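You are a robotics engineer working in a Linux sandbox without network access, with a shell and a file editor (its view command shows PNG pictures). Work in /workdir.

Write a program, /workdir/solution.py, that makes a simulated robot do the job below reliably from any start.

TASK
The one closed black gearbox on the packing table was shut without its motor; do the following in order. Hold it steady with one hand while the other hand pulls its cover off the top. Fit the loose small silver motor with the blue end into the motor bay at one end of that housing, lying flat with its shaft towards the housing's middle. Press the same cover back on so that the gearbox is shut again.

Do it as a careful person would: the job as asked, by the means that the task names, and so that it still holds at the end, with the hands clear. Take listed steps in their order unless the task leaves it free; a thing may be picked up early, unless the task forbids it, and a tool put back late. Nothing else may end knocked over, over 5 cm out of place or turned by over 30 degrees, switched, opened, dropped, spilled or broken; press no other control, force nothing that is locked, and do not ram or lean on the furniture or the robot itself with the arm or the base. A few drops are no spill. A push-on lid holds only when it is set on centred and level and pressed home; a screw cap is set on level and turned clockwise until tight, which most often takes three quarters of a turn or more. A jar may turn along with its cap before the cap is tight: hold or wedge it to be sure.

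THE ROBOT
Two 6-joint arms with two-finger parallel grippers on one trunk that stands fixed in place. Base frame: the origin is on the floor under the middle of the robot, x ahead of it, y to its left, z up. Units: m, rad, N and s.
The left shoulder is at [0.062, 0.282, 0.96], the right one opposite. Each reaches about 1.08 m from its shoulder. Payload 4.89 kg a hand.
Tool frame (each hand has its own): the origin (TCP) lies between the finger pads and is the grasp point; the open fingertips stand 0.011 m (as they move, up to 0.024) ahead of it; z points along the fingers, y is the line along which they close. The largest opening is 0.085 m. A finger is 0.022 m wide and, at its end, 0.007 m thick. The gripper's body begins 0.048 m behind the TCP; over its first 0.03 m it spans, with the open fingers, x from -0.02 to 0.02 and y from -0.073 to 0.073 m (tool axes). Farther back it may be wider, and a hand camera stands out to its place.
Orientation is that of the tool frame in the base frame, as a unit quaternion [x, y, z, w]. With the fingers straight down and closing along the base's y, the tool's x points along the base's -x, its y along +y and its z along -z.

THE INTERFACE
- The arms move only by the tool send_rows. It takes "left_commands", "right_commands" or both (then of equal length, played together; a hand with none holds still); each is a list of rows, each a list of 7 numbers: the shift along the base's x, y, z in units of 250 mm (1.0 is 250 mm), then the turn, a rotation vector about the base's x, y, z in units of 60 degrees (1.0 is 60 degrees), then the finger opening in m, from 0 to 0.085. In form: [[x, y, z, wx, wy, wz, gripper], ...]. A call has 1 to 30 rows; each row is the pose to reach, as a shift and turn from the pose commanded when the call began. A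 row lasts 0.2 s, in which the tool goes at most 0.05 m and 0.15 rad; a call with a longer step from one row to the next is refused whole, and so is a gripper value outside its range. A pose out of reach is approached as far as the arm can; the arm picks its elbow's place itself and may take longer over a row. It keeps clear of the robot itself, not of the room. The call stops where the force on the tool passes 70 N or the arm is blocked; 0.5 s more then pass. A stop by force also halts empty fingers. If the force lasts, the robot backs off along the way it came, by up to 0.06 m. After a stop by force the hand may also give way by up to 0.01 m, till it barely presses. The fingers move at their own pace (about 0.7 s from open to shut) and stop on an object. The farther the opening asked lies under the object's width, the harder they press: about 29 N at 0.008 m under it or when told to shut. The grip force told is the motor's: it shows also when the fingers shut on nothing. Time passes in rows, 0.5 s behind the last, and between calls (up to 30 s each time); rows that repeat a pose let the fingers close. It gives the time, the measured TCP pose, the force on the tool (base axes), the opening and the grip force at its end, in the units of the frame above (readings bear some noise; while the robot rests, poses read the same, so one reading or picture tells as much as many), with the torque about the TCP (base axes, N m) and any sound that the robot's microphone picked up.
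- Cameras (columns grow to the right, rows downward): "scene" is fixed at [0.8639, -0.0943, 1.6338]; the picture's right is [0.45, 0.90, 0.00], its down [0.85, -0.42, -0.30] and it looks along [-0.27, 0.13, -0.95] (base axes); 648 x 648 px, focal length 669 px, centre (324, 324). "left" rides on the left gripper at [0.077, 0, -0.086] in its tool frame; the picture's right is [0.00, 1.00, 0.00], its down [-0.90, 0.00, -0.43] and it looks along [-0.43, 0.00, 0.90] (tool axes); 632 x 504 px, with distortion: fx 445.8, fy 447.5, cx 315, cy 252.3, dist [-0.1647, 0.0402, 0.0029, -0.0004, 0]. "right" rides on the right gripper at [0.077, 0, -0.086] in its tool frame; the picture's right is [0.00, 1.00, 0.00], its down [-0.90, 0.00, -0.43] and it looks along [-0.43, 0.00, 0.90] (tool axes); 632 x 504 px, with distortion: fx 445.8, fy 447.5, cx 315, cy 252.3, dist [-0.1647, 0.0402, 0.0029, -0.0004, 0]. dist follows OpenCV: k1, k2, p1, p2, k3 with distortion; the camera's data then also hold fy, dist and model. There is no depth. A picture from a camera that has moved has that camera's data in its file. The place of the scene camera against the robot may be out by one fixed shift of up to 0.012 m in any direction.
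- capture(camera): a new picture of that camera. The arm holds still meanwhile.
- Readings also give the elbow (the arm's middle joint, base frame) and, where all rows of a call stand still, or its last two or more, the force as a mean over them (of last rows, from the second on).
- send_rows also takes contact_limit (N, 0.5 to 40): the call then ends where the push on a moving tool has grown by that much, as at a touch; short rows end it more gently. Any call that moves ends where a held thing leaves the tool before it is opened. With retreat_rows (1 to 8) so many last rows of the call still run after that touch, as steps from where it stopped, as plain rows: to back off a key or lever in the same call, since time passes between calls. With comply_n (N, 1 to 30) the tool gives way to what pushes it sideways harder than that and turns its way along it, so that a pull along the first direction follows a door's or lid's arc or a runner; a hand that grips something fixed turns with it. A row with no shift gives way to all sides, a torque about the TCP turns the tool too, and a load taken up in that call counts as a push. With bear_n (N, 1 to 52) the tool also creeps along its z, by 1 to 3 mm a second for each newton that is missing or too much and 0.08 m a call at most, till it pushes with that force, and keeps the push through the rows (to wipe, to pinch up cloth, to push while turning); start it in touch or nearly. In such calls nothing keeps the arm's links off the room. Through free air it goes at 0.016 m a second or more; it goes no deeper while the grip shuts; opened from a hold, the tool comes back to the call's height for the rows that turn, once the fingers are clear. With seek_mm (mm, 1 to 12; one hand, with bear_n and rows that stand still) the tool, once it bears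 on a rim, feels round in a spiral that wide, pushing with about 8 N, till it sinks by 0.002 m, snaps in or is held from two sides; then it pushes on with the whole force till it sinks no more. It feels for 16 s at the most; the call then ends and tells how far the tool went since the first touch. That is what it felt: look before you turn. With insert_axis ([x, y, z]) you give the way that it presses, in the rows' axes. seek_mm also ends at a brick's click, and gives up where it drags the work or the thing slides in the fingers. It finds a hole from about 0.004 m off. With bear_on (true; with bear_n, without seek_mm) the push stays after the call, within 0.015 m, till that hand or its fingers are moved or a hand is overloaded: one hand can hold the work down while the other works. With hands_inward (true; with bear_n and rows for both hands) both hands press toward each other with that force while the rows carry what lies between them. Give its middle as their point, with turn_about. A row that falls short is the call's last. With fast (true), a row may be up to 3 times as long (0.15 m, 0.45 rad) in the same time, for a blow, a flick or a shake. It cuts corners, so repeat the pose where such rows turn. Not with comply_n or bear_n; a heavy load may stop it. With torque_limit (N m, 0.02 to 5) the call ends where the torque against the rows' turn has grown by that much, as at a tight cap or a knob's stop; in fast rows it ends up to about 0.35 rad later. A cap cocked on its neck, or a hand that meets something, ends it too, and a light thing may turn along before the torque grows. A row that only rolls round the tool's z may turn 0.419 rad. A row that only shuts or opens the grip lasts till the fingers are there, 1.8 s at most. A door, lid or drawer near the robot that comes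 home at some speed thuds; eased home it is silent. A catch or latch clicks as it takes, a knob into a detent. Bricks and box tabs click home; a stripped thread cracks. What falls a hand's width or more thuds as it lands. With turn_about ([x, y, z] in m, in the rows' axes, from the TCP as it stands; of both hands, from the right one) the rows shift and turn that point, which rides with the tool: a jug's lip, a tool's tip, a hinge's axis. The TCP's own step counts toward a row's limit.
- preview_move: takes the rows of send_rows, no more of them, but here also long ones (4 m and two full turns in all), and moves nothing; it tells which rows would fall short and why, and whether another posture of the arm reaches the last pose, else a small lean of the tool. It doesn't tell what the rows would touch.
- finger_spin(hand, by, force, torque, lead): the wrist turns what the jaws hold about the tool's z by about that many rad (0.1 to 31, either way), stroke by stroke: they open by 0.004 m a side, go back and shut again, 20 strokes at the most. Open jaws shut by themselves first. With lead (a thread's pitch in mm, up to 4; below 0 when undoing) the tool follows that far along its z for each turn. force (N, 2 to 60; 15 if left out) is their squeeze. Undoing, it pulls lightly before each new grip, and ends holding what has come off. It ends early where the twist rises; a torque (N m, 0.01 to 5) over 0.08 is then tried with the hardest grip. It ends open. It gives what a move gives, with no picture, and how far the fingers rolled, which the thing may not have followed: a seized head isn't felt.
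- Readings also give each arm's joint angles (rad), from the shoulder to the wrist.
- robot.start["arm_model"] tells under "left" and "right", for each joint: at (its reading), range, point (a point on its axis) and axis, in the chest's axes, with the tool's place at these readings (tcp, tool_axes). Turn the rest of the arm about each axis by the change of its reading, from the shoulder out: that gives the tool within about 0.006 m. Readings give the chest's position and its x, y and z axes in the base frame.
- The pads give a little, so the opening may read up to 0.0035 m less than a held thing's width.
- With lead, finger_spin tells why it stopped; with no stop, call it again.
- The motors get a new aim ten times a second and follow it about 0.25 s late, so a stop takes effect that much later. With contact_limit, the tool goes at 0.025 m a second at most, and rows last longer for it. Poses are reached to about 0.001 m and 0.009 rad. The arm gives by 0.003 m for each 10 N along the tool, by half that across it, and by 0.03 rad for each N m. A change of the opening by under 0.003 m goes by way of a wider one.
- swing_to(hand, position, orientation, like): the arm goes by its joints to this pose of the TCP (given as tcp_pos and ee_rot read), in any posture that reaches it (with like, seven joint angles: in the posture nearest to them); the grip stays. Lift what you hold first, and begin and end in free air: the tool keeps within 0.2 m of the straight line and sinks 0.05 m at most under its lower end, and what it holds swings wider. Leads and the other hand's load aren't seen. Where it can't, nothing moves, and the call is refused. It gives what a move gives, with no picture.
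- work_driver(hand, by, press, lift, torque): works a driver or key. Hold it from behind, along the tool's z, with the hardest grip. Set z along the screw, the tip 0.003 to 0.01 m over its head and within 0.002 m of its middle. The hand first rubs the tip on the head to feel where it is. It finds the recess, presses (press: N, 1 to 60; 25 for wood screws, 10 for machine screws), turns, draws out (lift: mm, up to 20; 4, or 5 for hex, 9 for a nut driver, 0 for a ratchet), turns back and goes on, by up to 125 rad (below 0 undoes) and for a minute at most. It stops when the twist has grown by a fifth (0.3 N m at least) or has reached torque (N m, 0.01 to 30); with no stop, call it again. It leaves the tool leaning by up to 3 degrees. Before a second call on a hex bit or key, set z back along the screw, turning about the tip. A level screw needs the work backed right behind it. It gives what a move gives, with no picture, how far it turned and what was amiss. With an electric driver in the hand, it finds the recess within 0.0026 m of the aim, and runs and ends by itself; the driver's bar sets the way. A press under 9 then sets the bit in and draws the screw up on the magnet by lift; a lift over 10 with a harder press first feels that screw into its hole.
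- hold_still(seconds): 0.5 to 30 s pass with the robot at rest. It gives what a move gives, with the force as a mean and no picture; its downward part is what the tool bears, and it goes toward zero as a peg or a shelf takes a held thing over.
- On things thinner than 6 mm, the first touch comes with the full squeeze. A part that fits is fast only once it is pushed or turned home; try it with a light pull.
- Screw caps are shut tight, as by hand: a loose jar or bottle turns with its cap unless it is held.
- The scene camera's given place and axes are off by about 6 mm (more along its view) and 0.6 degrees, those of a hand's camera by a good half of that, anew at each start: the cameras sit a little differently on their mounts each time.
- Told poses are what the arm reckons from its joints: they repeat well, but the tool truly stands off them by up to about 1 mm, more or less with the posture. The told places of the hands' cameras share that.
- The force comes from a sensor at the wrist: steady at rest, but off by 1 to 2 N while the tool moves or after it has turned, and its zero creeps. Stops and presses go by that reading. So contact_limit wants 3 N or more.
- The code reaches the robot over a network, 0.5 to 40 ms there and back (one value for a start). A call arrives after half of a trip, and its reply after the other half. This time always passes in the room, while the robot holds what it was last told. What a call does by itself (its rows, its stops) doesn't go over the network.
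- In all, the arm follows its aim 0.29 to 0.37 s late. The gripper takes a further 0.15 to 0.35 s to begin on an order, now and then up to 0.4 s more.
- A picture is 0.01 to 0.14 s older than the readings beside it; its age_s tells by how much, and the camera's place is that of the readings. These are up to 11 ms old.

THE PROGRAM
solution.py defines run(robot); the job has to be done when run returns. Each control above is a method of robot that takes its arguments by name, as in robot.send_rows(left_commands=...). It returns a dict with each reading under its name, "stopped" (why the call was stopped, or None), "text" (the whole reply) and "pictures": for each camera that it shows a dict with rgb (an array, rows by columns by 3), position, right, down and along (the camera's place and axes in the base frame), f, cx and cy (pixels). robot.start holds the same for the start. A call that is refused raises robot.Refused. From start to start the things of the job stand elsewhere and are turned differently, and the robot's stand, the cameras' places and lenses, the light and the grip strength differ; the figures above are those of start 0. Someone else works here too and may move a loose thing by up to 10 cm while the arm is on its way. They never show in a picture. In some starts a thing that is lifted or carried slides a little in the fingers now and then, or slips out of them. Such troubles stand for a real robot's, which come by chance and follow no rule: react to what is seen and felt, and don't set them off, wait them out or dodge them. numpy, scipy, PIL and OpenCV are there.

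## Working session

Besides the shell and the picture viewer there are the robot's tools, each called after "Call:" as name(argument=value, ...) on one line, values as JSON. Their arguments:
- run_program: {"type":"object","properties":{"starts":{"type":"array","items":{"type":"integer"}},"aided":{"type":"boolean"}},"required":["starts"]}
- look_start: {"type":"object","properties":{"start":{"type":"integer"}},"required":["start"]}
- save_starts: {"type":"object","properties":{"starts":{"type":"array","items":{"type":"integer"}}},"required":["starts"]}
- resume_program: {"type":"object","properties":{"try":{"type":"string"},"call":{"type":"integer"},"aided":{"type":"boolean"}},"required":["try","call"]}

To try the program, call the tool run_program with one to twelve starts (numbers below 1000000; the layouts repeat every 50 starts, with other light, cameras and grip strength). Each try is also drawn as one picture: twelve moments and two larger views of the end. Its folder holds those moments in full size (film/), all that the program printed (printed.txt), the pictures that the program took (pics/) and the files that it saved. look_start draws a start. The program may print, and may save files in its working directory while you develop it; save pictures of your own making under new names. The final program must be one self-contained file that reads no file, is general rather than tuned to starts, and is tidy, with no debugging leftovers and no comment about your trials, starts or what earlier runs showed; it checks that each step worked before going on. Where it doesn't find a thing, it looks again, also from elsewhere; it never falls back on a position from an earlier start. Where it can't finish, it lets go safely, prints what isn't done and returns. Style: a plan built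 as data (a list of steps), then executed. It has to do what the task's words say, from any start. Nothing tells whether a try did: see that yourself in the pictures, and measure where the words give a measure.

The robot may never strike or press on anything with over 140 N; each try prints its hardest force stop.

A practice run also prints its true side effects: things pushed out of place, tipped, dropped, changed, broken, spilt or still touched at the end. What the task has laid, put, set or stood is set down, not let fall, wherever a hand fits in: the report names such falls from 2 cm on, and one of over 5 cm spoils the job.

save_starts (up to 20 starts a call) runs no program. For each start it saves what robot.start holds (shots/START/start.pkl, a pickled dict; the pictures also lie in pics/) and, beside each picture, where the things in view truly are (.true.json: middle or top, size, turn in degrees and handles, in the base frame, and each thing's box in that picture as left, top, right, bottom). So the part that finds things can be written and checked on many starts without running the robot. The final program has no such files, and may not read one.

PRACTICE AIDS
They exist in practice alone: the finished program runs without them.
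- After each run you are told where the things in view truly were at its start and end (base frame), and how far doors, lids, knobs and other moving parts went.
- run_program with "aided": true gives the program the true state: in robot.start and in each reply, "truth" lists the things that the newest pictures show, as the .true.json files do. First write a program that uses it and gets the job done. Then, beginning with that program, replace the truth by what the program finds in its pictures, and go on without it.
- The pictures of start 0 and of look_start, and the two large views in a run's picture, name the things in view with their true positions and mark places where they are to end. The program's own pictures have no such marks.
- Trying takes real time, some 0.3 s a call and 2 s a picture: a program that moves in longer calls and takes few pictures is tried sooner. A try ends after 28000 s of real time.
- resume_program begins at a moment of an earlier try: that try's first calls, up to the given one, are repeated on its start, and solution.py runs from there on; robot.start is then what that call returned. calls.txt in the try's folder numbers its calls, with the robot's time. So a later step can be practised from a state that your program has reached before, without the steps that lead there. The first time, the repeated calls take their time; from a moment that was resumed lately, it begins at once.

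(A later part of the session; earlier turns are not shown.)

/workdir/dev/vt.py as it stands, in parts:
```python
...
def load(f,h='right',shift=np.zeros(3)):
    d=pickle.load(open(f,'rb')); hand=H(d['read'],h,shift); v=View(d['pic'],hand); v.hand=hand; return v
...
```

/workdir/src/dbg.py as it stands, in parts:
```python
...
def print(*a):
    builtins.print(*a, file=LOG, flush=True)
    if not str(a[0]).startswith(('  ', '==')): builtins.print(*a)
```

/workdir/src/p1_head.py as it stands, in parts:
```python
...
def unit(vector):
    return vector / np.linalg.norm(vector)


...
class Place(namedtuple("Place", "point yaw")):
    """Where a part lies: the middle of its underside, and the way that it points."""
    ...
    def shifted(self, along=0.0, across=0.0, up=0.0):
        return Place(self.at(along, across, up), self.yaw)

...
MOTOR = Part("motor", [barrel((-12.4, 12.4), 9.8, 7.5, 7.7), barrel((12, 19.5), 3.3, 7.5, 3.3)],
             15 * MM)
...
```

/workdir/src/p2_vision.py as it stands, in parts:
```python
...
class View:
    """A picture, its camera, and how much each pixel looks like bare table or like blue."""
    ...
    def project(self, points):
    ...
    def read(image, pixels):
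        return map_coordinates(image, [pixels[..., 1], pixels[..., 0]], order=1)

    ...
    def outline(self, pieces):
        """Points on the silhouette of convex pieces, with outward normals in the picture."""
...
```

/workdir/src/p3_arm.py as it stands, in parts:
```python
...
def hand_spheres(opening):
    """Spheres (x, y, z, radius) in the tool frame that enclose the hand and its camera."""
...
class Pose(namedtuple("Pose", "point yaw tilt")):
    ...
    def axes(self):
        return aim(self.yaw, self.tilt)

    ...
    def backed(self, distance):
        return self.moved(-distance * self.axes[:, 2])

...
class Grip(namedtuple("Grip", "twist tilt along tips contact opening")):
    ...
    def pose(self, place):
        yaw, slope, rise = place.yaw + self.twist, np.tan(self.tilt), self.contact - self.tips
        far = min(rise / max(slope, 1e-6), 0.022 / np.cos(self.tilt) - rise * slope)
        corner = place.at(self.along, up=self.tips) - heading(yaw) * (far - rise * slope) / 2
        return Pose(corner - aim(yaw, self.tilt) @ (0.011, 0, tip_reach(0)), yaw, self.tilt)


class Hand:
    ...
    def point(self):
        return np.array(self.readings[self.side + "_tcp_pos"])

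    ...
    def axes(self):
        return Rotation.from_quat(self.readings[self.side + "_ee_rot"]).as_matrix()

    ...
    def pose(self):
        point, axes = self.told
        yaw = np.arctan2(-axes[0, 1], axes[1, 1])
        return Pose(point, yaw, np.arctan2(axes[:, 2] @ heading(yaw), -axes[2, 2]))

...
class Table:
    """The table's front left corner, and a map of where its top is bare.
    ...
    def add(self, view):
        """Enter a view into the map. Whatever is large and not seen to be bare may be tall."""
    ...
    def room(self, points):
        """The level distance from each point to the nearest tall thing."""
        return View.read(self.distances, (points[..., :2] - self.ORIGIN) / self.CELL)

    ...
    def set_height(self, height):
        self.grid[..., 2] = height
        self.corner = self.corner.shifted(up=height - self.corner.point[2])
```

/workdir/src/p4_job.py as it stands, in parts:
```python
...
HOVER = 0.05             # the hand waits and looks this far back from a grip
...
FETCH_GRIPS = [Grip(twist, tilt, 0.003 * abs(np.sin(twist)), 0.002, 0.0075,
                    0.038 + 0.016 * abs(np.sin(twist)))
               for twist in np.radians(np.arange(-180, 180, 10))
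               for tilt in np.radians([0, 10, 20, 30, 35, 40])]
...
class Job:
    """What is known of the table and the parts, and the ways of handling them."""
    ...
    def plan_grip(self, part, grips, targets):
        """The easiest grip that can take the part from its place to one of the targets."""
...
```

Call:
run_program(starts=[0,8,11,15,21,28,30,29], aided=true)

```text
start 0: the program ran to its end; ended at 47 s after 30 calls; force stops 0; side effects: none; picture: runs/019_start0/film.png
truly, at the start (base frame, m): closed gearbox middle [0.745, 0.033, 0.765], turned 45.0 degrees; toy motor middle [0.909, 0.096, 0.768], turned 128.0 degrees; motor bay top [0.718, 0.005, 0.762], turned 45.0 degrees; top left spares cabinet drawer middle [0.896, 0.253, 1.008], slid to 0.0 (shut 0.0, open 0.125); second left spares cabinet drawer middle [0.896, 0.253, 0.935], slid to 0.0 (shut 0.0, open 0.125); third left spares cabinet drawer middle [0.896, 0.253, 0.862], slid to 0.0 (shut 0.0, open 0.125); top second spares cabinet drawer middle [0.965, 0.185, 1.008], slid to 0.0 (shut 0.0, open 0.125); second second spares cabinet drawer middle [0.965, 0.185, 0.935], slid to 0.0 (shut 0.0, open 0.125); bottom left spares cabinet drawer middle [0.896, 0.253, 0.789], slid to 0.0 (shut 0.0, open 0.125); gearbox cover middle [0.745, 0.033, 0.776], turned 45.0 degrees; third second spares cabinet drawer middle [0.965, 0.185, 0.862], slid to 0.0 (shut 0.0, open 0.125); top third spares cabinet drawer middle [1.033, 0.116, 1.008], slid to 0.0 (shut 0.0, open 0.125); bottom second spares cabinet drawer middle [0.965, 0.185, 0.789], slid to 0.0 (shut 0.0, open 0.125); second third spares cabinet drawer middle [1.033, 0.116, 0.935], slid to 0.0 (shut 0.0, open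 0.125)
truly, at the end (base frame, m): closed gearbox middle [0.745, 0.033, 0.765], turned 45.0 degrees; toy motor middle [0.909, 0.096, 0.768], turned 128.0 degrees; motor bay top [0.718, 0.005, 0.762], turned 45.0 degrees; gearbox cover middle [0.745, 0.033, 0.776], turned 45.0 degrees; top third spares cabinet drawer middle [1.033, 0.116, 1.008], slid to 0.0 (shut 0.0, open 0.125); top second spares cabinet drawer middle [0.965, 0.185, 1.008], slid to 0.0 (shut 0.0, open 0.125); second third spares cabinet drawer middle [1.033, 0.116, 0.935], slid to 0.0 (shut 0.0, open 0.125); second second spares cabinet drawer middle [0.965, 0.185, 0.935], slid to 0.0 (shut 0.0, open 0.125); top right spares cabinet drawer middle [1.102, 0.048, 1.008], slid to 0.0 (shut 0.0, open 0.125); top left spares cabinet drawer middle [0.896, 0.253, 1.008], slid to 0.0 (shut 0.0, open 0.125); second right spares cabinet drawer middle [1.102, 0.048, 0.935], slid to 0.0 (shut 0.0, open 0.125); second left spares cabinet drawer middle [0.896, 0.253, 0.935], slid to 0.0 (shut 0.0, open 0.125); third third spares cabinet drawer middle [1.033, 0.116, 0.862], slid to 0.0 (shut 0.0, open 0.125); third second spares cabinet drawer middle [0.965, 0.185, 0.862], slid to 0.0 (shut 0.0, open 0.125); toothed rack middle [1.005, 0.087, 0.775], turned -29.0 degrees; third right spares cabinet drawer middle [1.102, 0.048, 0.862], slid to 0.0 (shut 0.0, open 0.125)
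truly, parts that move: top left spares cabinet drawer slides from 0 (shut) to 125 (open) mm: 0 at the start, 0 to 0 on the way, 0 at the end; second left spares cabinet drawer slides from 0 (shut) to 125 (open) mm: 0 at the start, 0 to 0 on the way, 0 at the end; third left spares cabinet drawer slides from 0 (shut) to 125 (open) mm: 0 at the start, 0 to 0 on the way, 0 at the end; top second spares cabinet drawer slides from 0 (shut) to 125 (open) mm: 0 at the start, 0 to 0 on the way, 0 at the end; second second spares cabinet drawer slides from 0 (shut) to 125 (open) mm: 0 at the start, 0 to 0 on the way, 0 at the end; bottom left spares cabinet drawer slides from 0 (shut) to 125 (open) mm: 0 at the start, 0 to 0 on the way, 0 at the end; third second spares cabinet drawer slides from 0 (shut) to 125 (open) mm: 0 at the start, 0 to 0 on the way, 0 at the end; top third spares cabinet drawer slides from 0 (shut) to 125 (open) mm: 0 at the start, 0 to 0 on the way, 0 at the end
Could not find the gearbox and the motor: there is no free way for the right hand.
Could not find the gearbox and the motor: there is no free way for the right hand.
Not done: find the gearbox and the motor, ready the holding hand, clear the work site, bring the gearbox to the holding hand, hold the housing, pull the cover off, fit the motor, press the cover back on, put the gearbox back, withdraw the hands

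start 8: the program ran to its end; ended at 241 s after 145 calls; force stops 0; side effects: none; picture: runs/019_start8/film.png
truly, at the start (base frame, m): closed gearbox middle [0.986, -0.207, 0.765], turned 45.0 degrees; toy motor middle [0.885, -0.156, 0.768], turned -101.0 degrees; motor bay top [0.958, -0.235, 0.762], turned 45.0 degrees; second left spares cabinet drawer middle [0.967, 0.183, 0.935], slid to 0.0 (shut 0.0, open 0.125); third left spares cabinet drawer middle [0.967, 0.183, 0.862], slid to 0.0 (shut 0.0, open 0.125); top second spares cabinet drawer middle [1.035, 0.115, 1.008], slid to 0.0 (shut 0.0, open 0.125); second second spares cabinet drawer middle [1.035, 0.115, 0.935], slid to 0.0 (shut 0.0, open 0.125); bottom left spares cabinet drawer middle [0.967, 0.183, 0.789], slid to 0.0 (shut 0.0, open 0.125); third second spares cabinet drawer middle [1.035, 0.115, 0.862], slid to 0.0 (shut 0.0, open 0.125)
truly, at the end (base frame, m): closed gearbox middle [0.984, -0.207, 0.765], turned 45.0 degrees; toy motor middle [0.958, -0.234, 0.77], turned 46.0 degrees; motor bay top [0.957, -0.235, 0.762], turned 45.0 degrees; gearbox cover middle [0.984, -0.207, 0.776], turned 45.0 degrees; second right spares cabinet drawer middle [1.173, -0.023, 0.935], slid to 0.0 (shut 0.0, open 0.125); third right spares cabinet drawer middle [1.173, -0.023, 0.862], slid to 0.0 (shut 0.0, open 0.125); toothed rack middle [1.076, 0.016, 0.775], turned -29.0 degrees; top right spares cabinet drawer middle [1.173, -0.023, 1.008], slid to 0.0 (shut 0.0, open 0.125); second third spares cabinet drawer middle [1.104, 0.046, 0.935], slid to 0.0 (shut 0.0, open 0.125); third third spares cabinet drawer middle [1.104, 0.046, 0.862], slid to 0.0 (shut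 0.0, open 0.125); bottom right spares cabinet drawer middle [1.173, -0.023, 0.789], slid to 0.0 (shut 0.0, open 0.125); top third spares cabinet drawer middle [1.104, 0.046, 1.008], slid to 0.0 (shut 0.0, open 0.125); bottom third spares cabinet drawer middle [1.104, 0.046, 0.789], slid to 0.0 (shut 0.0, open 0.125); toothed rack middle [1.103, 0.039, 0.775], turned -52.0 degrees; second second spares cabinet drawer middle [1.035, 0.115, 0.935], slid to 0.0 (shut 0.0, open 0.125); third second spares cabinet drawer middle [1.035, 0.115, 0.862], slid to 0.0 (shut 0.0, open 0.125)
truly, parts that move: second left spares cabinet drawer slides from 0 (shut) to 125 (open) mm: 0 at the start, 0 to 0 on the way, 0 at the end; third left spares cabinet drawer slides from 0 (shut) to 125 (open) mm: 0 at the start, 0 to 0 on the way, 0 at the end; top second spares cabinet drawer slides from 0 (shut) to 125 (open) mm: 0 at the start, 0 to 0 on the way, 0 at the end; second second spares cabinet drawer slides from 0 (shut) to 125 (open) mm: 0 at the start, 0 to 0 on the way, 0 at the end; bottom left spares cabinet drawer slides from 0 (shut) to 125 (open) mm: 0 at the start, 0 to 0 on the way, 0 at the end; third second spares cabinet drawer slides from 0 (shut) to 125 (open) mm: 0 at the start, 0 to 0 on the way, 0 at the end; bottom second spares cabinet drawer slides from 0 (shut) to 125 (open) mm: 0 at the start, 0 to 0 on the way, 0 at the end; second third spares cabinet drawer slides from 0 (shut) to 125 (open) mm: 0 at the start, 0 to 0 on the way, 0 at the end
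The motor is fitted and the gearbox is shut.

start 11: the program crashed; ended at 122 s after 71 calls; force stops 0; side effects: housing shut was pushed out of place; housing shut is still touched; parts cabinet drawer9 is still touched; picture: runs/019_start11/film.png
truly, at the start (base frame, m): closed gearbox middle [0.693, -0.057, 0.765], turned 45.0 degrees; toy motor middle [0.791, 0.056, 0.768], turned -129.0 degrees; motor bay top [0.666, -0.084, 0.762], turned 45.0 degrees; gearbox cover middle [0.693, -0.057, 0.776], turned 45.0 degrees; top left spares cabinet drawer middle [0.861, 0.147, 1.008], slid to 0.0 (shut 0.0, open 0.125); second left spares cabinet drawer middle [0.861, 0.147, 0.935], slid to 0.0 (shut 0.0, open 0.125); third left spares cabinet drawer middle [0.861, 0.147, 0.862], slid to 0.0 (shut 0.0, open 0.125); top second spares cabinet drawer middle [0.929, 0.079, 1.008], slid to 0.0 (shut 0.0, open 0.125); second second spares cabinet drawer middle [0.929, 0.079, 0.935], slid to 0.0 (shut 0.0, open 0.125); bottom left spares cabinet drawer middle [0.861, 0.147, 0.789], slid to 0.0 (shut 0.0, open 0.125); third second spares cabinet drawer middle [0.929, 0.079, 0.862], slid to 0.0 (shut 0.0, open 0.125)
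truly, at the end (base frame, m): closed gearbox middle [0.551, 0.239, 0.766], turned 135.0 degrees; toy motor middle [0.791, 0.056, 0.768], turned -129.0 degrees; motor bay top [0.578, 0.212, 0.762], turned 135.0 degrees; gearbox cover middle [0.538, 0.159, 0.765], turned 135.0 degrees; third left spares cabinet drawer middle [0.861, 0.147, 0.862], slid to 0.0 (shut 0.0, open 0.125); bottom left spares cabinet drawer middle [0.861, 0.147, 0.789], slid to 0.0 (shut 0.0, open 0.125); second left spares cabinet drawer middle [0.861, 0.147, 0.935], slid to -0.0 (shut 0.0, open 0.125); third second spares cabinet drawer middle [0.929, 0.079, 0.862], slid to 0.0 (shut 0.0, open 0.125); bottom second spares cabinet drawer middle [0.929, 0.079, 0.789], slid to 0.0 (shut 0.0, open 0.125); second second spares cabinet drawer middle [0.929, 0.079, 0.935], slid to 0.0 (shut 0.0, open 0.125); top left spares cabinet drawer middle [0.861, 0.147, 1.008], slid to 0.0 (shut 0.0, open 0.125); top second spares cabinet drawer middle [0.929, 0.079, 1.008], slid to 0.0 (shut 0.0, open 0.125); second third spares cabinet drawer middle [0.998, 0.01, 0.935], slid to 0.0 (shut 0.0, open 0.125)
truly, parts that move: top left spares cabinet drawer slides from 0 (shut) to 125 (open) mm: 0 at the start, 0 to 0 on the way, 0 at the end; second left spares cabinet drawer slides from 0 (shut) to 125 (open) mm: 0 at the start, 0 to 0 on the way, -0 at the end; third left spares cabinet drawer slides from 0 (shut) to 125 (open) mm: 0 at the start, 0 to 0 on the way, 0 at the end; top second spares cabinet drawer slides from 0 (shut) to 125 (open) mm: 0 at the start, 0 to 0 on the way, 0 at the end; second second spares cabinet drawer slides from 0 (shut) to 125 (open) mm: 0 at the start, 0 to 0 on the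 way, 0 at the end; bottom left spares cabinet drawer slides from 0 (shut) to 125 (open) mm: 0 at the start, 0 to 0 on the way, 0 at the end; third second spares cabinet drawer slides from 0 (shut) to 125 (open) mm: 0 at the start, 0 to 0 on the way, 0 at the end; bottom second spares cabinet drawer slides from 0 (shut) to 125 (open) mm: 0 at the start, 0 to 0 on the way, 0 at the end
Could not fit the motor: the right hand was stopped on its way.
Traceback (most recent call last):
  File "solution.py", line 1149, in run
    step.action(job)
    ~~~~~~~~~~~^^^^^
  File "solution.py", line 1064, in fit_motor
    job.stage_motor()
    ~~~~~~~~~~~~~~~^^
  File "solution.py", line 904, in stage_motor
    self.relocate(MOTOR, FETCH_GRIPS,
    ~~~~~~~~~~~~~^^^^^^^^^^^^^^^^^^^^
  File "solution.py", line 880, in relocate
    plan = self.approach(part, grips, targets)
  File "solution.py", line 816, in approach
    self.travel(plan[0].pose(expected).backed(HOVER))
    ~~~~~~~~~~~^^^^^^^^^^^^^^^^^^^^^^^^^^^^^^^^^^^^^^
  File "solution.py", line 706, in travel
    raise Trouble("the right hand was stopped on its way")
<run_path>.Trouble: the right hand was stopped on its way

During handling of the above exception, another exception occurred:

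Traceback (most recent call last):
  File "solution.py", line 1154, in run
    job.recover()
    ~~~~~~~~~~~^^
  File "solution.py", line 876, in recover
    self.release(max(self.right.grip, 0.04))
    ~~~~~~~~~~~~^^^^^^^^^^^^^^^^^^^^^^^^^^^^
  File "solution.py", line 866, in release
    self.right.go(pose.backed(np.clip(0.085 - height, 0.0, HOVER)).point, step=0.015)
    ~~~~~~~~~~~~~^^^^^^^^^^^^^^^^^^^^^^^^^^^^^^^^^^^^^^^^^^^^^^^^^^^^^^^^^^^^^^^^^^^^
  File "solution.py", line 498, in go
    raise Trouble(f"the {self.side} hand was stopped on its way")
<run_path>.Trouble: the right hand was stopped on its way

start 15: the program ran to its end; ended at 45 s after 30 calls; force stops 0; side effects: none; picture: runs/019_start15/film.png
truly, at the start (base frame, m): closed gearbox middle [0.711, -0.003, 0.765], turned 45.0 degrees; toy motor middle [0.604, 0.263, 0.768], turned -130.0 degrees; motor bay top [0.683, -0.031, 0.762], turned 45.0 degrees; top left spares cabinet drawer middle [0.896, 0.183, 1.008], slid to 0.0 (shut 0.0, open 0.125); second left spares cabinet drawer middle [0.896, 0.183, 0.935], slid to 0.0 (shut 0.0, open 0.125); third left spares cabinet drawer middle [0.896, 0.183, 0.862], slid to 0.0 (shut 0.0, open 0.125); gearbox cover middle [0.711, -0.003, 0.776], turned 45.0 degrees; bottom left spares cabinet drawer middle [0.896, 0.183, 0.789], slid to 0.0 (shut 0.0, open 0.125); top second spares cabinet drawer middle [0.965, 0.115, 1.008], slid to 0.0 (shut 0.0, open 0.125); second second spares cabinet drawer middle [0.965, 0.115, 0.935], slid to 0.0 (shut 0.0, open 0.125); third second spares cabinet drawer middle [0.965, 0.115, 0.862], slid to 0.0 (shut 0.0, open 0.125)
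truly, at the end (base frame, m): closed gearbox middle [0.711, -0.003, 0.765], turned 45.0 degrees; toy motor middle [0.604, 0.263, 0.768], turned -130.0 degrees; motor bay top [0.683, -0.031, 0.762], turned 45.0 degrees; gearbox cover middle [0.711, -0.003, 0.776], turned 45.0 degrees; top third spares cabinet drawer middle [1.033, 0.046, 1.008], slid to 0.0 (shut 0.0, open 0.125); top second spares cabinet drawer middle [0.965, 0.115, 1.008], slid to 0.0 (shut 0.0, open 0.125); second third spares cabinet drawer middle [1.033, 0.046, 0.935], slid to 0.0 (shut 0.0, open 0.125); second second spares cabinet drawer middle [0.965, 0.115, 0.935], slid to 0.0 (shut 0.0, open 0.125); top right spares cabinet drawer middle [1.102, -0.023, 1.008], slid to 0.0 (shut 0.0, open 0.125); top left spares cabinet drawer middle [0.896, 0.183, 1.008], slid to 0.0 (shut 0.0, open 0.125); second right spares cabinet drawer middle [1.102, -0.023, 0.935], slid to 0.0 (shut 0.0, open 0.125); second left spares cabinet drawer middle [0.896, 0.183, 0.935], slid to 0.0 (shut 0.0, open 0.125); third third spares cabinet drawer middle [1.033, 0.046, 0.862], slid to 0.0 (shut 0.0, open 0.125); third second spares cabinet drawer middle [0.965, 0.115, 0.862], slid to 0.0 (shut 0.0, open 0.125); packing box lid middle [1.132, -0.184, 0.89], turned to 105.1 degrees (shut 0.0, open 120.0); toothed rack middle [1.005, 0.016, 0.775], turned -29.0 degrees
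truly, parts that move: top left spares cabinet drawer slides from 0 (shut) to 125 (open) mm: 0 at the start, 0 to 0 on the way, 0 at the end; second left spares cabinet drawer slides from 0 (shut) to 125 (open) mm: 0 at the start, 0 to 0 on the way, 0 at the end; third left spares cabinet drawer slides from 0 (shut) to 125 (open) mm: 0 at the start, 0 to 0 on the way, 0 at the end; bottom left spares cabinet drawer slides from 0 (shut) to 125 (open) mm: 0 at the start, 0 to 0 on the way, 0 at the end; top second spares cabinet drawer slides from 0 (shut) to 125 (open) mm: 0 at the start, 0 to 0 on the way, 0 at the end; second second spares cabinet drawer slides from 0 (shut) to 125 (open) mm: 0 at the start, 0 to 0 on the way, 0 at the end; third second spares cabinet drawer slides from 0 (shut) to 125 (open) mm: 0 at the start, 0 to 0 on the way, 0 at the end; bottom second spares cabinet drawer slides from 0 (shut) to 125 (open) mm: 0 at the start, 0 to 0 on the way, 0 at the end
Could not find the gearbox and the motor: there is no free way for the right hand.
Could not find the gearbox and the motor: there is no free way for the right hand.
Not done: find the gearbox and the motor, ready the holding hand, clear the work site, bring the gearbox to the holding hand, hold the housing, pull the cover off, fit the motor, press the cover back on, put the gearbox back, withdraw the hands

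start 21: the program ran to its end; ended at 245 s after 156 calls; force stops 0; side effects: none; picture: runs/019_start21/film.png
truly, at the start (base frame, m): closed gearbox middle [0.803, -0.166, 0.765], turned 45.0 degrees; toy motor middle [0.635, -0.106, 0.768], turned -100.0 degrees; motor bay top [0.775, -0.194, 0.762], turned 45.0 degrees; top left spares cabinet drawer middle [0.861, 0.147, 1.008], slid to 0.0 (shut 0.0, open 0.125); second left spares cabinet drawer middle [0.861, 0.147, 0.935], slid to 0.0 (shut 0.0, open 0.125); third left spares cabinet drawer middle [0.861, 0.147, 0.862], slid to 0.0 (shut 0.0, open 0.125); top second spares cabinet drawer middle [0.929, 0.079, 1.008], slid to 0.0 (shut 0.0, open 0.125); gearbox cover middle [0.803, -0.166, 0.776], turned 45.0 degrees; second second spares cabinet drawer middle [0.929, 0.079, 0.935], slid to 0.0 (shut 0.0, open 0.125); bottom left spares cabinet drawer middle [0.861, 0.147, 0.789], slid to 0.0 (shut 0.0, open 0.125); third second spares cabinet drawer middle [0.929, 0.079, 0.862], slid to 0.0 (shut 0.0, open 0.125); top third spares cabinet drawer middle [0.998, 0.01, 1.008], slid to 0.0 (shut 0.0, open 0.125)
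truly, at the end (base frame, m): closed gearbox middle [0.804, -0.167, 0.765], turned 45.0 degrees; toy motor middle [0.777, -0.194, 0.77], turned 47.0 degrees; motor bay top [0.776, -0.195, 0.762], turned 45.0 degrees; gearbox cover middle [0.804, -0.167, 0.776], turned 45.0 degrees; second third spares cabinet drawer middle [0.998, 0.01, 0.935], slid to 0.0 (shut 0.0, open 0.125); toothed rack middle [0.97, -0.02, 0.775], turned -29.0 degrees; third third spares cabinet drawer middle [0.998, 0.01, 0.862], slid to 0.0 (shut 0.0, open 0.125); second second spares cabinet drawer middle [0.929, 0.079, 0.935], slid to 0.0 (shut 0.0, open 0.125); top third spares cabinet drawer middle [0.998, 0.01, 1.008], slid to 0.0 (shut 0.0, open 0.125); third second spares cabinet drawer middle [0.929, 0.079, 0.862], slid to 0.0 (shut 0.0, open 0.125); top second spares cabinet drawer middle [0.929, 0.079, 1.008], slid to 0.0 (shut 0.0, open 0.125); bottom third spares cabinet drawer middle [0.998, 0.01, 0.789], slid to 0.0 (shut 0.0, open 0.125); toothed rack middle [0.997, 0.004, 0.775], turned -52.0 degrees; bottom second spares cabinet drawer middle [0.929, 0.079, 0.789], slid to 0.0 (shut 0.0, open 0.125); bottom right spares cabinet drawer middle [1.067, -0.058, 0.789], slid to 0.0 (shut 0.0, open 0.125); second left spares cabinet drawer middle [0.861, 0.147, 0.935], slid to 0.0 (shut 0.0, open 0.125)
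truly, parts that move: top left spares cabinet drawer slides from 0 (shut) to 125 (open) mm: 0 at the start, 0 to 0 on the way, 0 at the end; second left spares cabinet drawer slides from 0 (shut) to 125 (open) mm: 0 at the start, 0 to 0 on the way, 0 at the end; third left spares cabinet drawer slides from 0 (shut) to 125 (open) mm: 0 at the start, 0 to 0 on the way, 0 at the end; top second spares cabinet drawer slides from 0 (shut) to 125 (open) mm: 0 at the start, 0 to 0 on the way, 0 at the end; second second spares cabinet drawer slides from 0 (shut) to 125 (open) mm: 0 at the start, 0 to 0 on the way, 0 at the end; bottom left spares cabinet drawer slides from 0 (shut) to 125 (open) mm: 0 at the start, 0 to 0 on the way, 0 at the end; third second spares cabinet drawer slides from 0 (shut) to 125 (open) mm: 0 at the start, 0 to 0 on the way, 0 at the end; top third spares cabinet drawer slides from 0 (shut) to 125 (open) mm: 0 at the start, 0 to 0 on the way, 0 at the end
The motor is fitted and the gearbox is shut.

start 28: the program ran to its end; ended at 260 s after 162 calls; force stops 0; side effects: none; picture: runs/019_start28/film.png
truly, at the start (base frame, m): closed gearbox middle [0.919, -0.141, 0.765], turned 45.0 degrees; toy motor middle [1.068, -0.095, 0.768], turned -22.0 degrees; motor bay top [0.892, -0.169, 0.762], turned 45.0 degrees; top left spares cabinet drawer middle [0.967, 0.183, 1.008], slid to 0.0 (shut 0.0, open 0.125); second left spares cabinet drawer middle [0.967, 0.183, 0.935], slid to 0.0 (shut 0.0, open 0.125); third left spares cabinet drawer middle [0.967, 0.183, 0.862], slid to 0.0 (shut 0.0, open 0.125); bottom left spares cabinet drawer middle [0.967, 0.183, 0.789], slid to 0.0 (shut 0.0, open 0.125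); top second spares cabinet drawer middle [1.035, 0.115, 1.008], slid to 0.0 (shut 0.0, open 0.125); second second spares cabinet drawer middle [1.035, 0.115, 0.935], slid to 0.0 (shut 0.0, open 0.125)
truly, at the end (base frame, m): closed gearbox middle [0.919, -0.143, 0.765], turned 45.0 degrees; toy motor middle [0.892, -0.171, 0.77], turned 45.0 degrees; motor bay top [0.891, -0.171, 0.762], turned 45.0 degrees; gearbox cover middle [0.919, -0.143, 0.776], turned 45.0 degrees; second third spares cabinet drawer middle [1.104, 0.046, 0.935], slid to 0.0 (shut 0.0, open 0.125); toothed rack middle [1.076, 0.016, 0.775], turned -29.0 degrees; third third spares cabinet drawer middle [1.104, 0.046, 0.862], slid to 0.0 (shut 0.0, open 0.125); top third spares cabinet drawer middle [1.104, 0.046, 1.008], slid to 0.0 (shut 0.0, open 0.125); second right spares cabinet drawer middle [1.173, -0.023, 0.935], slid to 0.0 (shut 0.0, open 0.125); second second spares cabinet drawer middle [1.035, 0.115, 0.935], slid to 0.0 (shut 0.0, open 0.125); third right spares cabinet drawer middle [1.173, -0.023, 0.862], slid to 0.0 (shut 0.0, open 0.125); third second spares cabinet drawer middle [1.035, 0.115, 0.862], slid to 0.0 (shut 0.0, open 0.125); bottom third spares cabinet drawer middle [1.104, 0.046, 0.789], slid to 0.0 (shut 0.0, open 0.125); top right spares cabinet drawer middle [1.173, -0.023, 1.008], slid to 0.0 (shut 0.0, open 0.125); top second spares cabinet drawer middle [1.035, 0.115, 1.008], slid to 0.0 (shut 0.0, open 0.125); toothed rack middle [1.103, 0.039, 0.775], turned -52.0 degrees
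truly, parts that move: top left spares cabinet drawer slides from 0 (shut) to 125 (open) mm: 0 at the start, 0 to 0 on the way, 0 at the end; second left spares cabinet drawer slides from 0 (shut) to 125 (open) mm: 0 at the start, 0 to 0 on the way, 0 at the end; third left spares cabinet drawer slides from 0 (shut) to 125 (open) mm: 0 at the start, 0 to 0 on the way, 0 at the end; bottom left spares cabinet drawer slides from 0 (shut) to 125 (open) mm: 0 at the start, 0 to 0 on the way, 0 at the end; top second spares cabinet drawer slides from 0 (shut) to 125 (open) mm: 0 at the start, 0 to 0 on the way, 0 at the end; second second spares cabinet drawer slides from 0 (shut) to 125 (open) mm: 0 at the start, 0 to 0 on the way, 0 at the end; third second spares cabinet drawer slides from 0 (shut) to 125 (open) mm: 0 at the start, 0 to 0 on the way, 0 at the end; bottom second spares cabinet drawer slides from 0 (shut) to 125 (open) mm: 0 at the start, 0 to 0 on the way, 0 at the end
The motor is fitted and the gearbox is shut.

start 30: the program ran to its end; ended at 237 s after 153 calls; force stops 0; side effects: none; picture: runs/019_start30/film.png
truly, at the start (base frame, m): closed gearbox middle [0.764, -0.128, 0.765], turned 45.0 degrees; toy motor middle [0.819, -0.058, 0.768], turned -178.0 degrees; motor bay top [0.737, -0.155, 0.762], turned 45.0 degrees; top left spares cabinet drawer middle [0.825, 0.183, 1.008], slid to 0.0 (shut 0.0, open 0.125); second left spares cabinet drawer middle [0.825, 0.183, 0.935], slid to 0.0 (shut 0.0, open 0.125); third left spares cabinet drawer middle [0.825, 0.183, 0.862], slid to 0.0 (shut 0.0, open 0.125); top second spares cabinet drawer middle [0.894, 0.114, 1.008], slid to 0.0 (shut 0.0, open 0.125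); second second spares cabinet drawer middle [0.894, 0.114, 0.935], slid to 0.0 (shut 0.0, open 0.125); bottom left spares cabinet drawer middle [0.825, 0.183, 0.789], slid to 0.0 (shut 0.0, open 0.125); gearbox cover middle [0.764, -0.128, 0.776], turned 45.0 degrees; third second spares cabinet drawer middle [0.894, 0.114, 0.862], slid to 0.0 (shut 0.0, open 0.125)
truly, at the end (base frame, m): closed gearbox middle [0.763, -0.129, 0.765], turned 45.0 degrees; toy motor middle [0.737, -0.156, 0.77], turned 43.0 degrees; motor bay top [0.735, -0.157, 0.762], turned 45.0 degrees; gearbox cover middle [0.763, -0.129, 0.776], turned 45.0 degrees; third third spares cabinet drawer middle [0.963, 0.046, 0.862], slid to 0.0 (shut 0.0, open 0.125); bottom third spares cabinet drawer middle [0.963, 0.046, 0.789], slid to 0.0 (shut 0.0, open 0.125); third second spares cabinet drawer middle [0.894, 0.114, 0.862], slid to 0.0 (shut 0.0, open 0.125); second third spares cabinet drawer middle [0.963, 0.046, 0.935], slid to 0.0 (shut 0.0, open 0.125); bottom second spares cabinet drawer middle [0.894, 0.114, 0.789], slid to 0.0 (shut 0.0, open 0.125); third right spares cabinet drawer middle [1.031, -0.023, 0.862], slid to 0.0 (shut 0.0, open 0.125); second second spares cabinet drawer middle [0.894, 0.114, 0.935], slid to 0.0 (shut 0.0, open 0.125); bottom right spares cabinet drawer middle [1.031, -0.023, 0.789], slid to 0.0 (shut 0.0, open 0.125); second right spares cabinet drawer middle [1.031, -0.023, 0.935], slid to 0.0 (shut 0.0, open 0.125); top third spares cabinet drawer middle [0.963, 0.046, 1.008], slid to 0.0 (shut 0.0, open 0.125); third left spares cabinet drawer middle [0.825, 0.183, 0.862], slid to 0.0 (shut 0.0, open 0.125); top second spares cabinet drawer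 middle [0.894, 0.114, 1.008], slid to 0.0 (shut 0.0, open 0.125)
truly, parts that move: top left spares cabinet drawer slides from 0 (shut) to 125 (open) mm: 0 at the start, 0 to 0 on the way, 0 at the end; second left spares cabinet drawer slides from 0 (shut) to 125 (open) mm: 0 at the start, 0 to 0 on the way, 0 at the end; third left spares cabinet drawer slides from 0 (shut) to 125 (open) mm: 0 at the start, 0 to 0 on the way, 0 at the end; top second spares cabinet drawer slides from 0 (shut) to 125 (open) mm: 0 at the start, 0 to 0 on the way, 0 at the end; second second spares cabinet drawer slides from 0 (shut) to 125 (open) mm: 0 at the start, 0 to 0 on the way, 0 at the end; bottom left spares cabinet drawer slides from 0 (shut) to 125 (open) mm: 0 at the start, 0 to 0 on the way, 0 at the end; third second spares cabinet drawer slides from 0 (shut) to 125 (open) mm: 0 at the start, 0 to 0 on the way, 0 at the end; bottom second spares cabinet drawer slides from 0 (shut) to 125 (open) mm: 0 at the start, 0 to 0 on the way, 0 at the end
Could not put the gearbox back: the left hand was stopped on its way.
Could not withdraw the hands: the left hand was stopped on its way.
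Could not withdraw the hands: the left hand was stopped on its way.
Not done: withdraw the hands

start 29: the program ran to its end; ended at 261 s after 174 calls; force stops 0; side effects: none; picture: runs/019_start29/film.png
truly, at the start (base frame, m): closed gearbox middle [0.684, 0.023, 0.765], turned 45.0 degrees; toy motor middle [0.576, 0.166, 0.768], turned 27.0 degrees; motor bay top [0.656, -0.004, 0.762], turned 45.0 degrees; bottom left spares cabinet drawer middle [0.861, 0.218, 0.789], slid to 0.0 (shut 0.0, open 0.125); gearbox cover middle [0.684, 0.023, 0.776], turned 45.0 degrees
truly, at the end (base frame, m): closed gearbox middle [0.682, 0.024, 0.765], turned 45.0 degrees; toy motor middle [0.655, -0.003, 0.77], turned 46.0 degrees; motor bay top [0.655, -0.004, 0.762], turned 45.0 degrees; gearbox cover middle [0.682, 0.024, 0.776], turned 45.0 degrees; third left spares cabinet drawer middle [0.861, 0.218, 0.862], slid to 0.0 (shut 0.0, open 0.125); bottom left spares cabinet drawer middle [0.861, 0.218, 0.789], slid to 0.0 (shut 0.0, open 0.125); third second spares cabinet drawer middle [0.929, 0.149, 0.862], slid to 0.0 (shut 0.0, open 0.125); second left spares cabinet drawer middle [0.861, 0.218, 0.935], slid to 0.0 (shut 0.0, open 0.125); bottom second spares cabinet drawer middle [0.929, 0.149, 0.789], slid to 0.0 (shut 0.0, open 0.125); second second spares cabinet drawer middle [0.929, 0.149, 0.935], slid to 0.0 (shut 0.0, open 0.125); top left spares cabinet drawer middle [0.861, 0.218, 1.008], slid to 0.0 (shut 0.0, open 0.125); third third spares cabinet drawer middle [0.998, 0.081, 0.862], slid to 0.0 (shut 0.0, open 0.125); top second spares cabinet drawer middle [0.929, 0.149, 1.008], slid to 0.0 (shut 0.0, open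 0.125); bottom third spares cabinet drawer middle [0.998, 0.081, 0.789], slid to 0.0 (shut 0.0, open 0.125); second third spares cabinet drawer middle [0.998, 0.081, 0.935], slid to 0.0 (shut 0.0, open 0.125); third right spares cabinet drawer middle [1.067, 0.012, 0.862], slid to 0.0 (shut 0.0, open 0.125)
truly, parts that move: bottom left spares cabinet drawer slides from 0 (shut) to 125 (open) mm: 0 at the start, 0 to 0 on the way, 0 at the end; top left spares cabinet drawer slides from 0 (shut) to 125 (open) mm: 0 at the start, 0 to 0 on the way, 0 at the end; second left spares cabinet drawer slides from 0 (shut) to 125 (open) mm: 0 at the start, 0 to 0 on the way, 0 at the end; top second spares cabinet drawer slides from 0 (shut) to 125 (open) mm: 0 at the start, 0 to 0 on the way, 0 at the end; third left spares cabinet drawer slides from 0 (shut) to 125 (open) mm: 0 at the start, 0 to 0 on the way, 0 at the end; second second spares cabinet drawer slides from 0 (shut) to 125 (open) mm: 0 at the start, 0 to 0 on the way, 0 at the end; third second spares cabinet drawer slides from 0 (shut) to 125 (open) mm: 0 at the start, 0 to 0 on the way, 0 at the end; bottom second spares cabinet drawer slides from 0 (shut) to 125 (open) mm: 0 at the start, 0 to 0 on the way, 0 at the end
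Could not put the gearbox back: the left hand was stopped on its way.
Could not withdraw the hands: the left hand was stopped on its way.
Could not withdraw the hands: the left hand was stopped on its way.
Not done: withdraw the hands
```

```bash
cd /workdir; tail -8 runs/019_start0/log.txt | cut -c1-200; echo ---11; sed -n '/== fit/,$p' runs/019_start11/log.txt | cut -c1-330; grep 'place motor' runs/019_start11/log.txt; echo ---30; sed -n '/== put/,$p' runs/019_start30/log.txt | cut -c1-330 | head -20
```

```text
   picture 4 33.3
   picture 5 36.0
Could not find the gearbox and the motor: there is no free way for the right hand.
== find the gearbox and the motor 38.3
   picture 6 42.1
   picture 7 44.8
Could not find the gearbox and the motor: there is no free way for the right hand.
Not done: find the gearbox and the motor, ready the holding hand, clear the work site, bring the gearbox to the holding hand, hold the housing, pull the cover off, fit the motor, press the cover back 
---11
== fit the motor 111.0
   picture 12 113.0
   measure housing 1.0
   place housing [0.5501 0.2398 0.761 ] 134.9 err [1.2 0.1] -0.1 tilt 0 z 0.766
Could not fit the motor: the right hand was stopped on its way.
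   place motor [0.7955 0.0598 0.761 ] 231.4 err [-1.5  1.1] 0.4 tilt 0 z 0.768
---30
== put the gearbox back 198.6
   >> 201.8 left left hand out of reach, approached as far as the arm can: row 4 (row 4: the arm would meet the robot's body; short by 0.007 m and 0.0 rad) [0.4589 0.3341 0.7582] 0.0448
Could not put the gearbox back: the left hand was stopped on its way.
== put the gearbox back 204.1
   picture 17 206.5
   cand gearbox [0.5167 0.2775 0.7601] 135.0 like 0.48 0.48 match 0.92 share 0.58 True
   place gearbox [0.5167 0.2775 0.7601] 135.0 err [ 0.5 -0.1] 0.0 tilt 0 z 0.765
   grasp gearbox [ 0.     0.    -0.01   0.003  0.012  0.05 ] 0.026 err [-0.     -0.0001 -0.0001]
   >> 224.8 right stopped in row 6 (right hand): CONTACT's line [ 0.756  -0.1358  0.7865] 0.026
   picture 18 228.3
   cand gearbox [ 0.7607 -0.1299  0.7601] 45.2 like 0.93 0.91 match 0.94 share 1.00 True
   place gearbox [ 0.7607 -0.1299  0.7601] 45.2 err [-2.2  1. ] 0.2 tilt 0 z 0.765
== withdraw the hands 228.3
Could not withdraw the hands: the left hand was stopped on its way.
== withdraw the hands 232.8
Could not withdraw the hands: the left hand was stopped on its way.
Not done: withdraw the hands
```

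View /workdir/runs/019_start11/film.png

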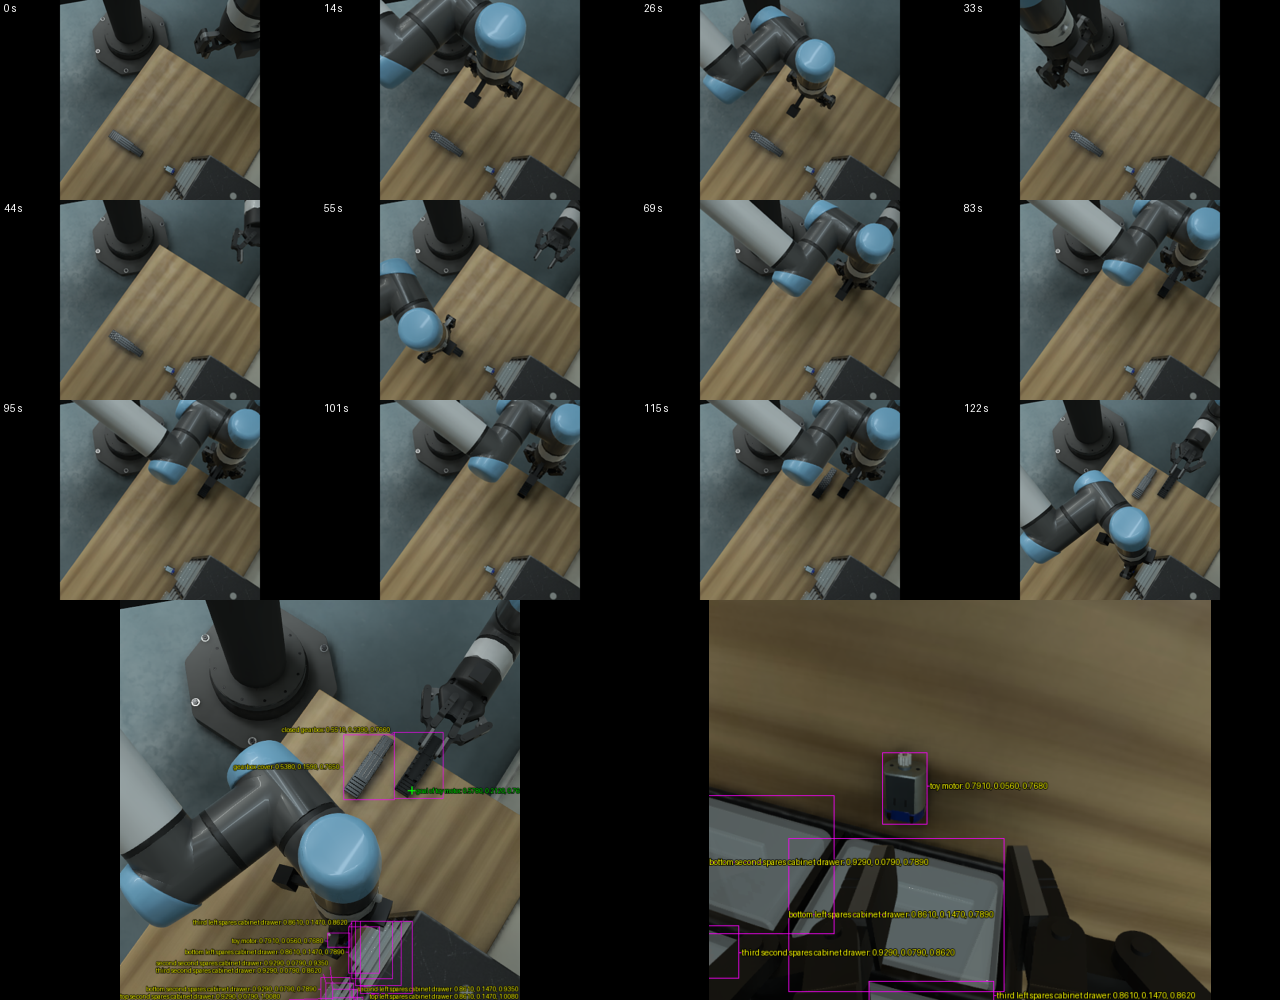

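```bash
cd /workdir && cat > dev/off.py <<'EOF'
import pickle,json,time,sys,glob,re
import numpy as np
np.set_printoptions(precision=4,suppress=True,linewidth=200)
DEBUG=False
exec(''.join(open(f).read() for f in sorted(glob.glob('/workdir/src/p[1-4]_*.py'))))
u=unit(np.array([1.,1,0])); vv=unit(np.array([-1.,1,0]))
class H:
    def __init__(s,read,h,shift):
        s.point=np.array(read[h+'_tcp_pos']); s.axes=Rotation.from_quat(read[h+'_ee_rot']).as_matrix(); s.opening=read[h+'_gripper_width']; s.camera_shift=shift
def P(run,n):
    d=pickle.load(open(f'/workdir/runs/{run}/p{n:02d}.pkl','rb')); h=H(d['read'],d['side'],d['shift']); v=View(d['pic'],h); v.hand=h; v.read_=d['read']; return v
class FR:
    def __init__(s,n=0): s.start=pickle.load(open(f'/workdir/shots/{n}/start.pkl','rb'))
def draw(v,pieces,sc=2,box=None,gam=0.6):
    im=(255*(v.rgb[:,:,::-1]/255.)**gam).astype(np.uint8)
    im=cv2.resize(im,None,fx=sc,fy=sc,interpolation=cv2.INTER_CUBIC)
    Q,N=v.outline(pieces); px=v.project(Q)
    for p in px: cv2.circle(im,tuple(int(round(x)) for x in (p+0.5)*sc-0.5),0,(0,255,0),-1)
    if box: c=(px.min(0)+px.max(0))/2*sc; return cv2.getRectSubPix(im,box,(float(int(c[0])),float(int(c[1]))))
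    return im
EOF
cat > dev/t10.py <<'EOF'
exec(open('/workdir/dev/off.py').read())
for run,front in (('019_start11',.346),('019_start8',.446),('019_start21',.346),('019_start28',.446),('019_start30',.346),('019_start29',.396)):
    t=Table(P(run,1)); side=t.corner.point@vv; us=np.arange(.25,.33,.001)
    edge=lambda: [round(us[np.argmax(t.room(u*(front+us[:,None])+vv*(side-a))<=0)],3) for a in (.28,.4,.5,.6)]
    e0=edge()
    for n in (4,5,6): t.add(P(run,n))
    print(run,'left only',e0,'all',edge())
T=json.load(open('shots/11/pics/000_scene.true.json')); T=T if isinstance(T,list) else T['things']
for x in T:
    if 'left' in x['name']: print({k:x[k] for k in x if k!='box'}); break
run='019_start11'; job=Job(FR(11)); t=job.table=Table(P(run,1)); t.set_height(.761)
for n in (4,5,6): t.add(P(run,n))
job.site=Place(np.array([.5501,.2398,.761]),np.radians(135)); job.places[MOTOR]=m=Place(np.array([.7955,.0598,.761]),np.radians(231.4))
g,tg=job.plan_grip(MOTOR,FETCH_GRIPS,[job.site.shifted(-.2)]); print(np.degrees(g[:2]))
p=g.pose(m).backed(HOVER); s=hand_spheres(g.opening); c=p.point+s[:,:3]@p.axes.T
print(np.c_[s*1000,(c@u+s[:,3]-.346)*1000,(c[:,2]-.76)*1000,(t.room(c)-s[:,3])*1000][:14].round(0))
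EOF
python3 dev/t10.py; python3 - <<'EOF'
import pickle
s=pickle.load(open('/workdir/shots/11/start.pkl','rb')); print(s['arm_model']['right'] if 0 else list(s['arm_model']['right'].keys()) if isinstance(s['arm_model']['right'],dict) else type(s['arm_model']['right']))
EOF
```

```text
019_start11 left only [np.float64(0.296), np.float64(0.25), np.float64(0.25), np.float64(0.25)] all [np.float64(0.3), np.float64(0.301), np.float64(0.3), np.float64(0.301)]
019_start8 left only [np.float64(0.297), np.float64(0.296), np.float64(0.297), np.float64(0.25)] all [np.float64(0.297), np.float64(0.296), np.float64(0.297), np.float64(0.299)]
019_start21 left only [np.float64(0.292), np.float64(0.25), np.float64(0.25), np.float64(0.25)] all [np.float64(0.292), np.float64(0.291), np.float64(0.293), np.float64(0.295)]
019_start28 left only [np.float64(0.293), np.float64(0.294), np.float64(0.293), np.float64(0.25)] all [np.float64(0.297), np.float64(0.298), np.float64(0.298), np.float64(0.299)]
019_start30 left only [np.float64(0.302), np.float64(0.25), np.float64(0.25), np.float64(0.25)] all [np.float64(0.302), np.float64(0.3), np.float64(0.292), np.float64(0.291)]
019_start29 left only [np.float64(0.298), np.float64(0.295), np.float64(0.25), np.float64(0.25)] all [np.float64(0.298), np.float64(0.295), np.float64(0.295), np.float64(0.296)]
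{'name': 'top left spares cabinet drawer', 'centre': [0.861, 0.147, 1.008], 'handles': [[0.802, 0.089, 1.023]], 'moves': 'slides', 'axis': [-0.71, -0.71, 0.0], 'now': 0.0, 'shut_open': [0.0, 0.125]}
[-180.   10.]
[[   0.    0.  -85.   42.  274.  161.   22.]
 [   0.    0. -110.   42.  270.  186.   26.]
 [   0.    0. -135.   42.  265.  210.   31.]
 [   0.    0. -160.   42.  261.  235.   35.]
 [   0.    0. -205.   62.  273.  279.   23.]
 [   0.    0. -245.   62.  266.  319.   30.]
 [  -7.  -22.   18.    6.  265.   61.   32.]
 [   0.  -22.   18.    6.  258.   60.   39.]
 [   7.  -22.   18.    6.  251.   59.   45.]
 [   0.  -24.    5.   12.  262.   73.   34.]
 [   0.  -29.  -19.   18.  265.   96.   32.]
 [   0.  -46.  -58.   19.  261.  135.   36.]
 [  80.  -12. -100.   24.  176.  162.  119.]
 [  -7.   22.   18.    6.  260.   61.   37.]]
['at', 'range', 'point', 'axis', 'slides', 'tcp', 'tool_axes']
```

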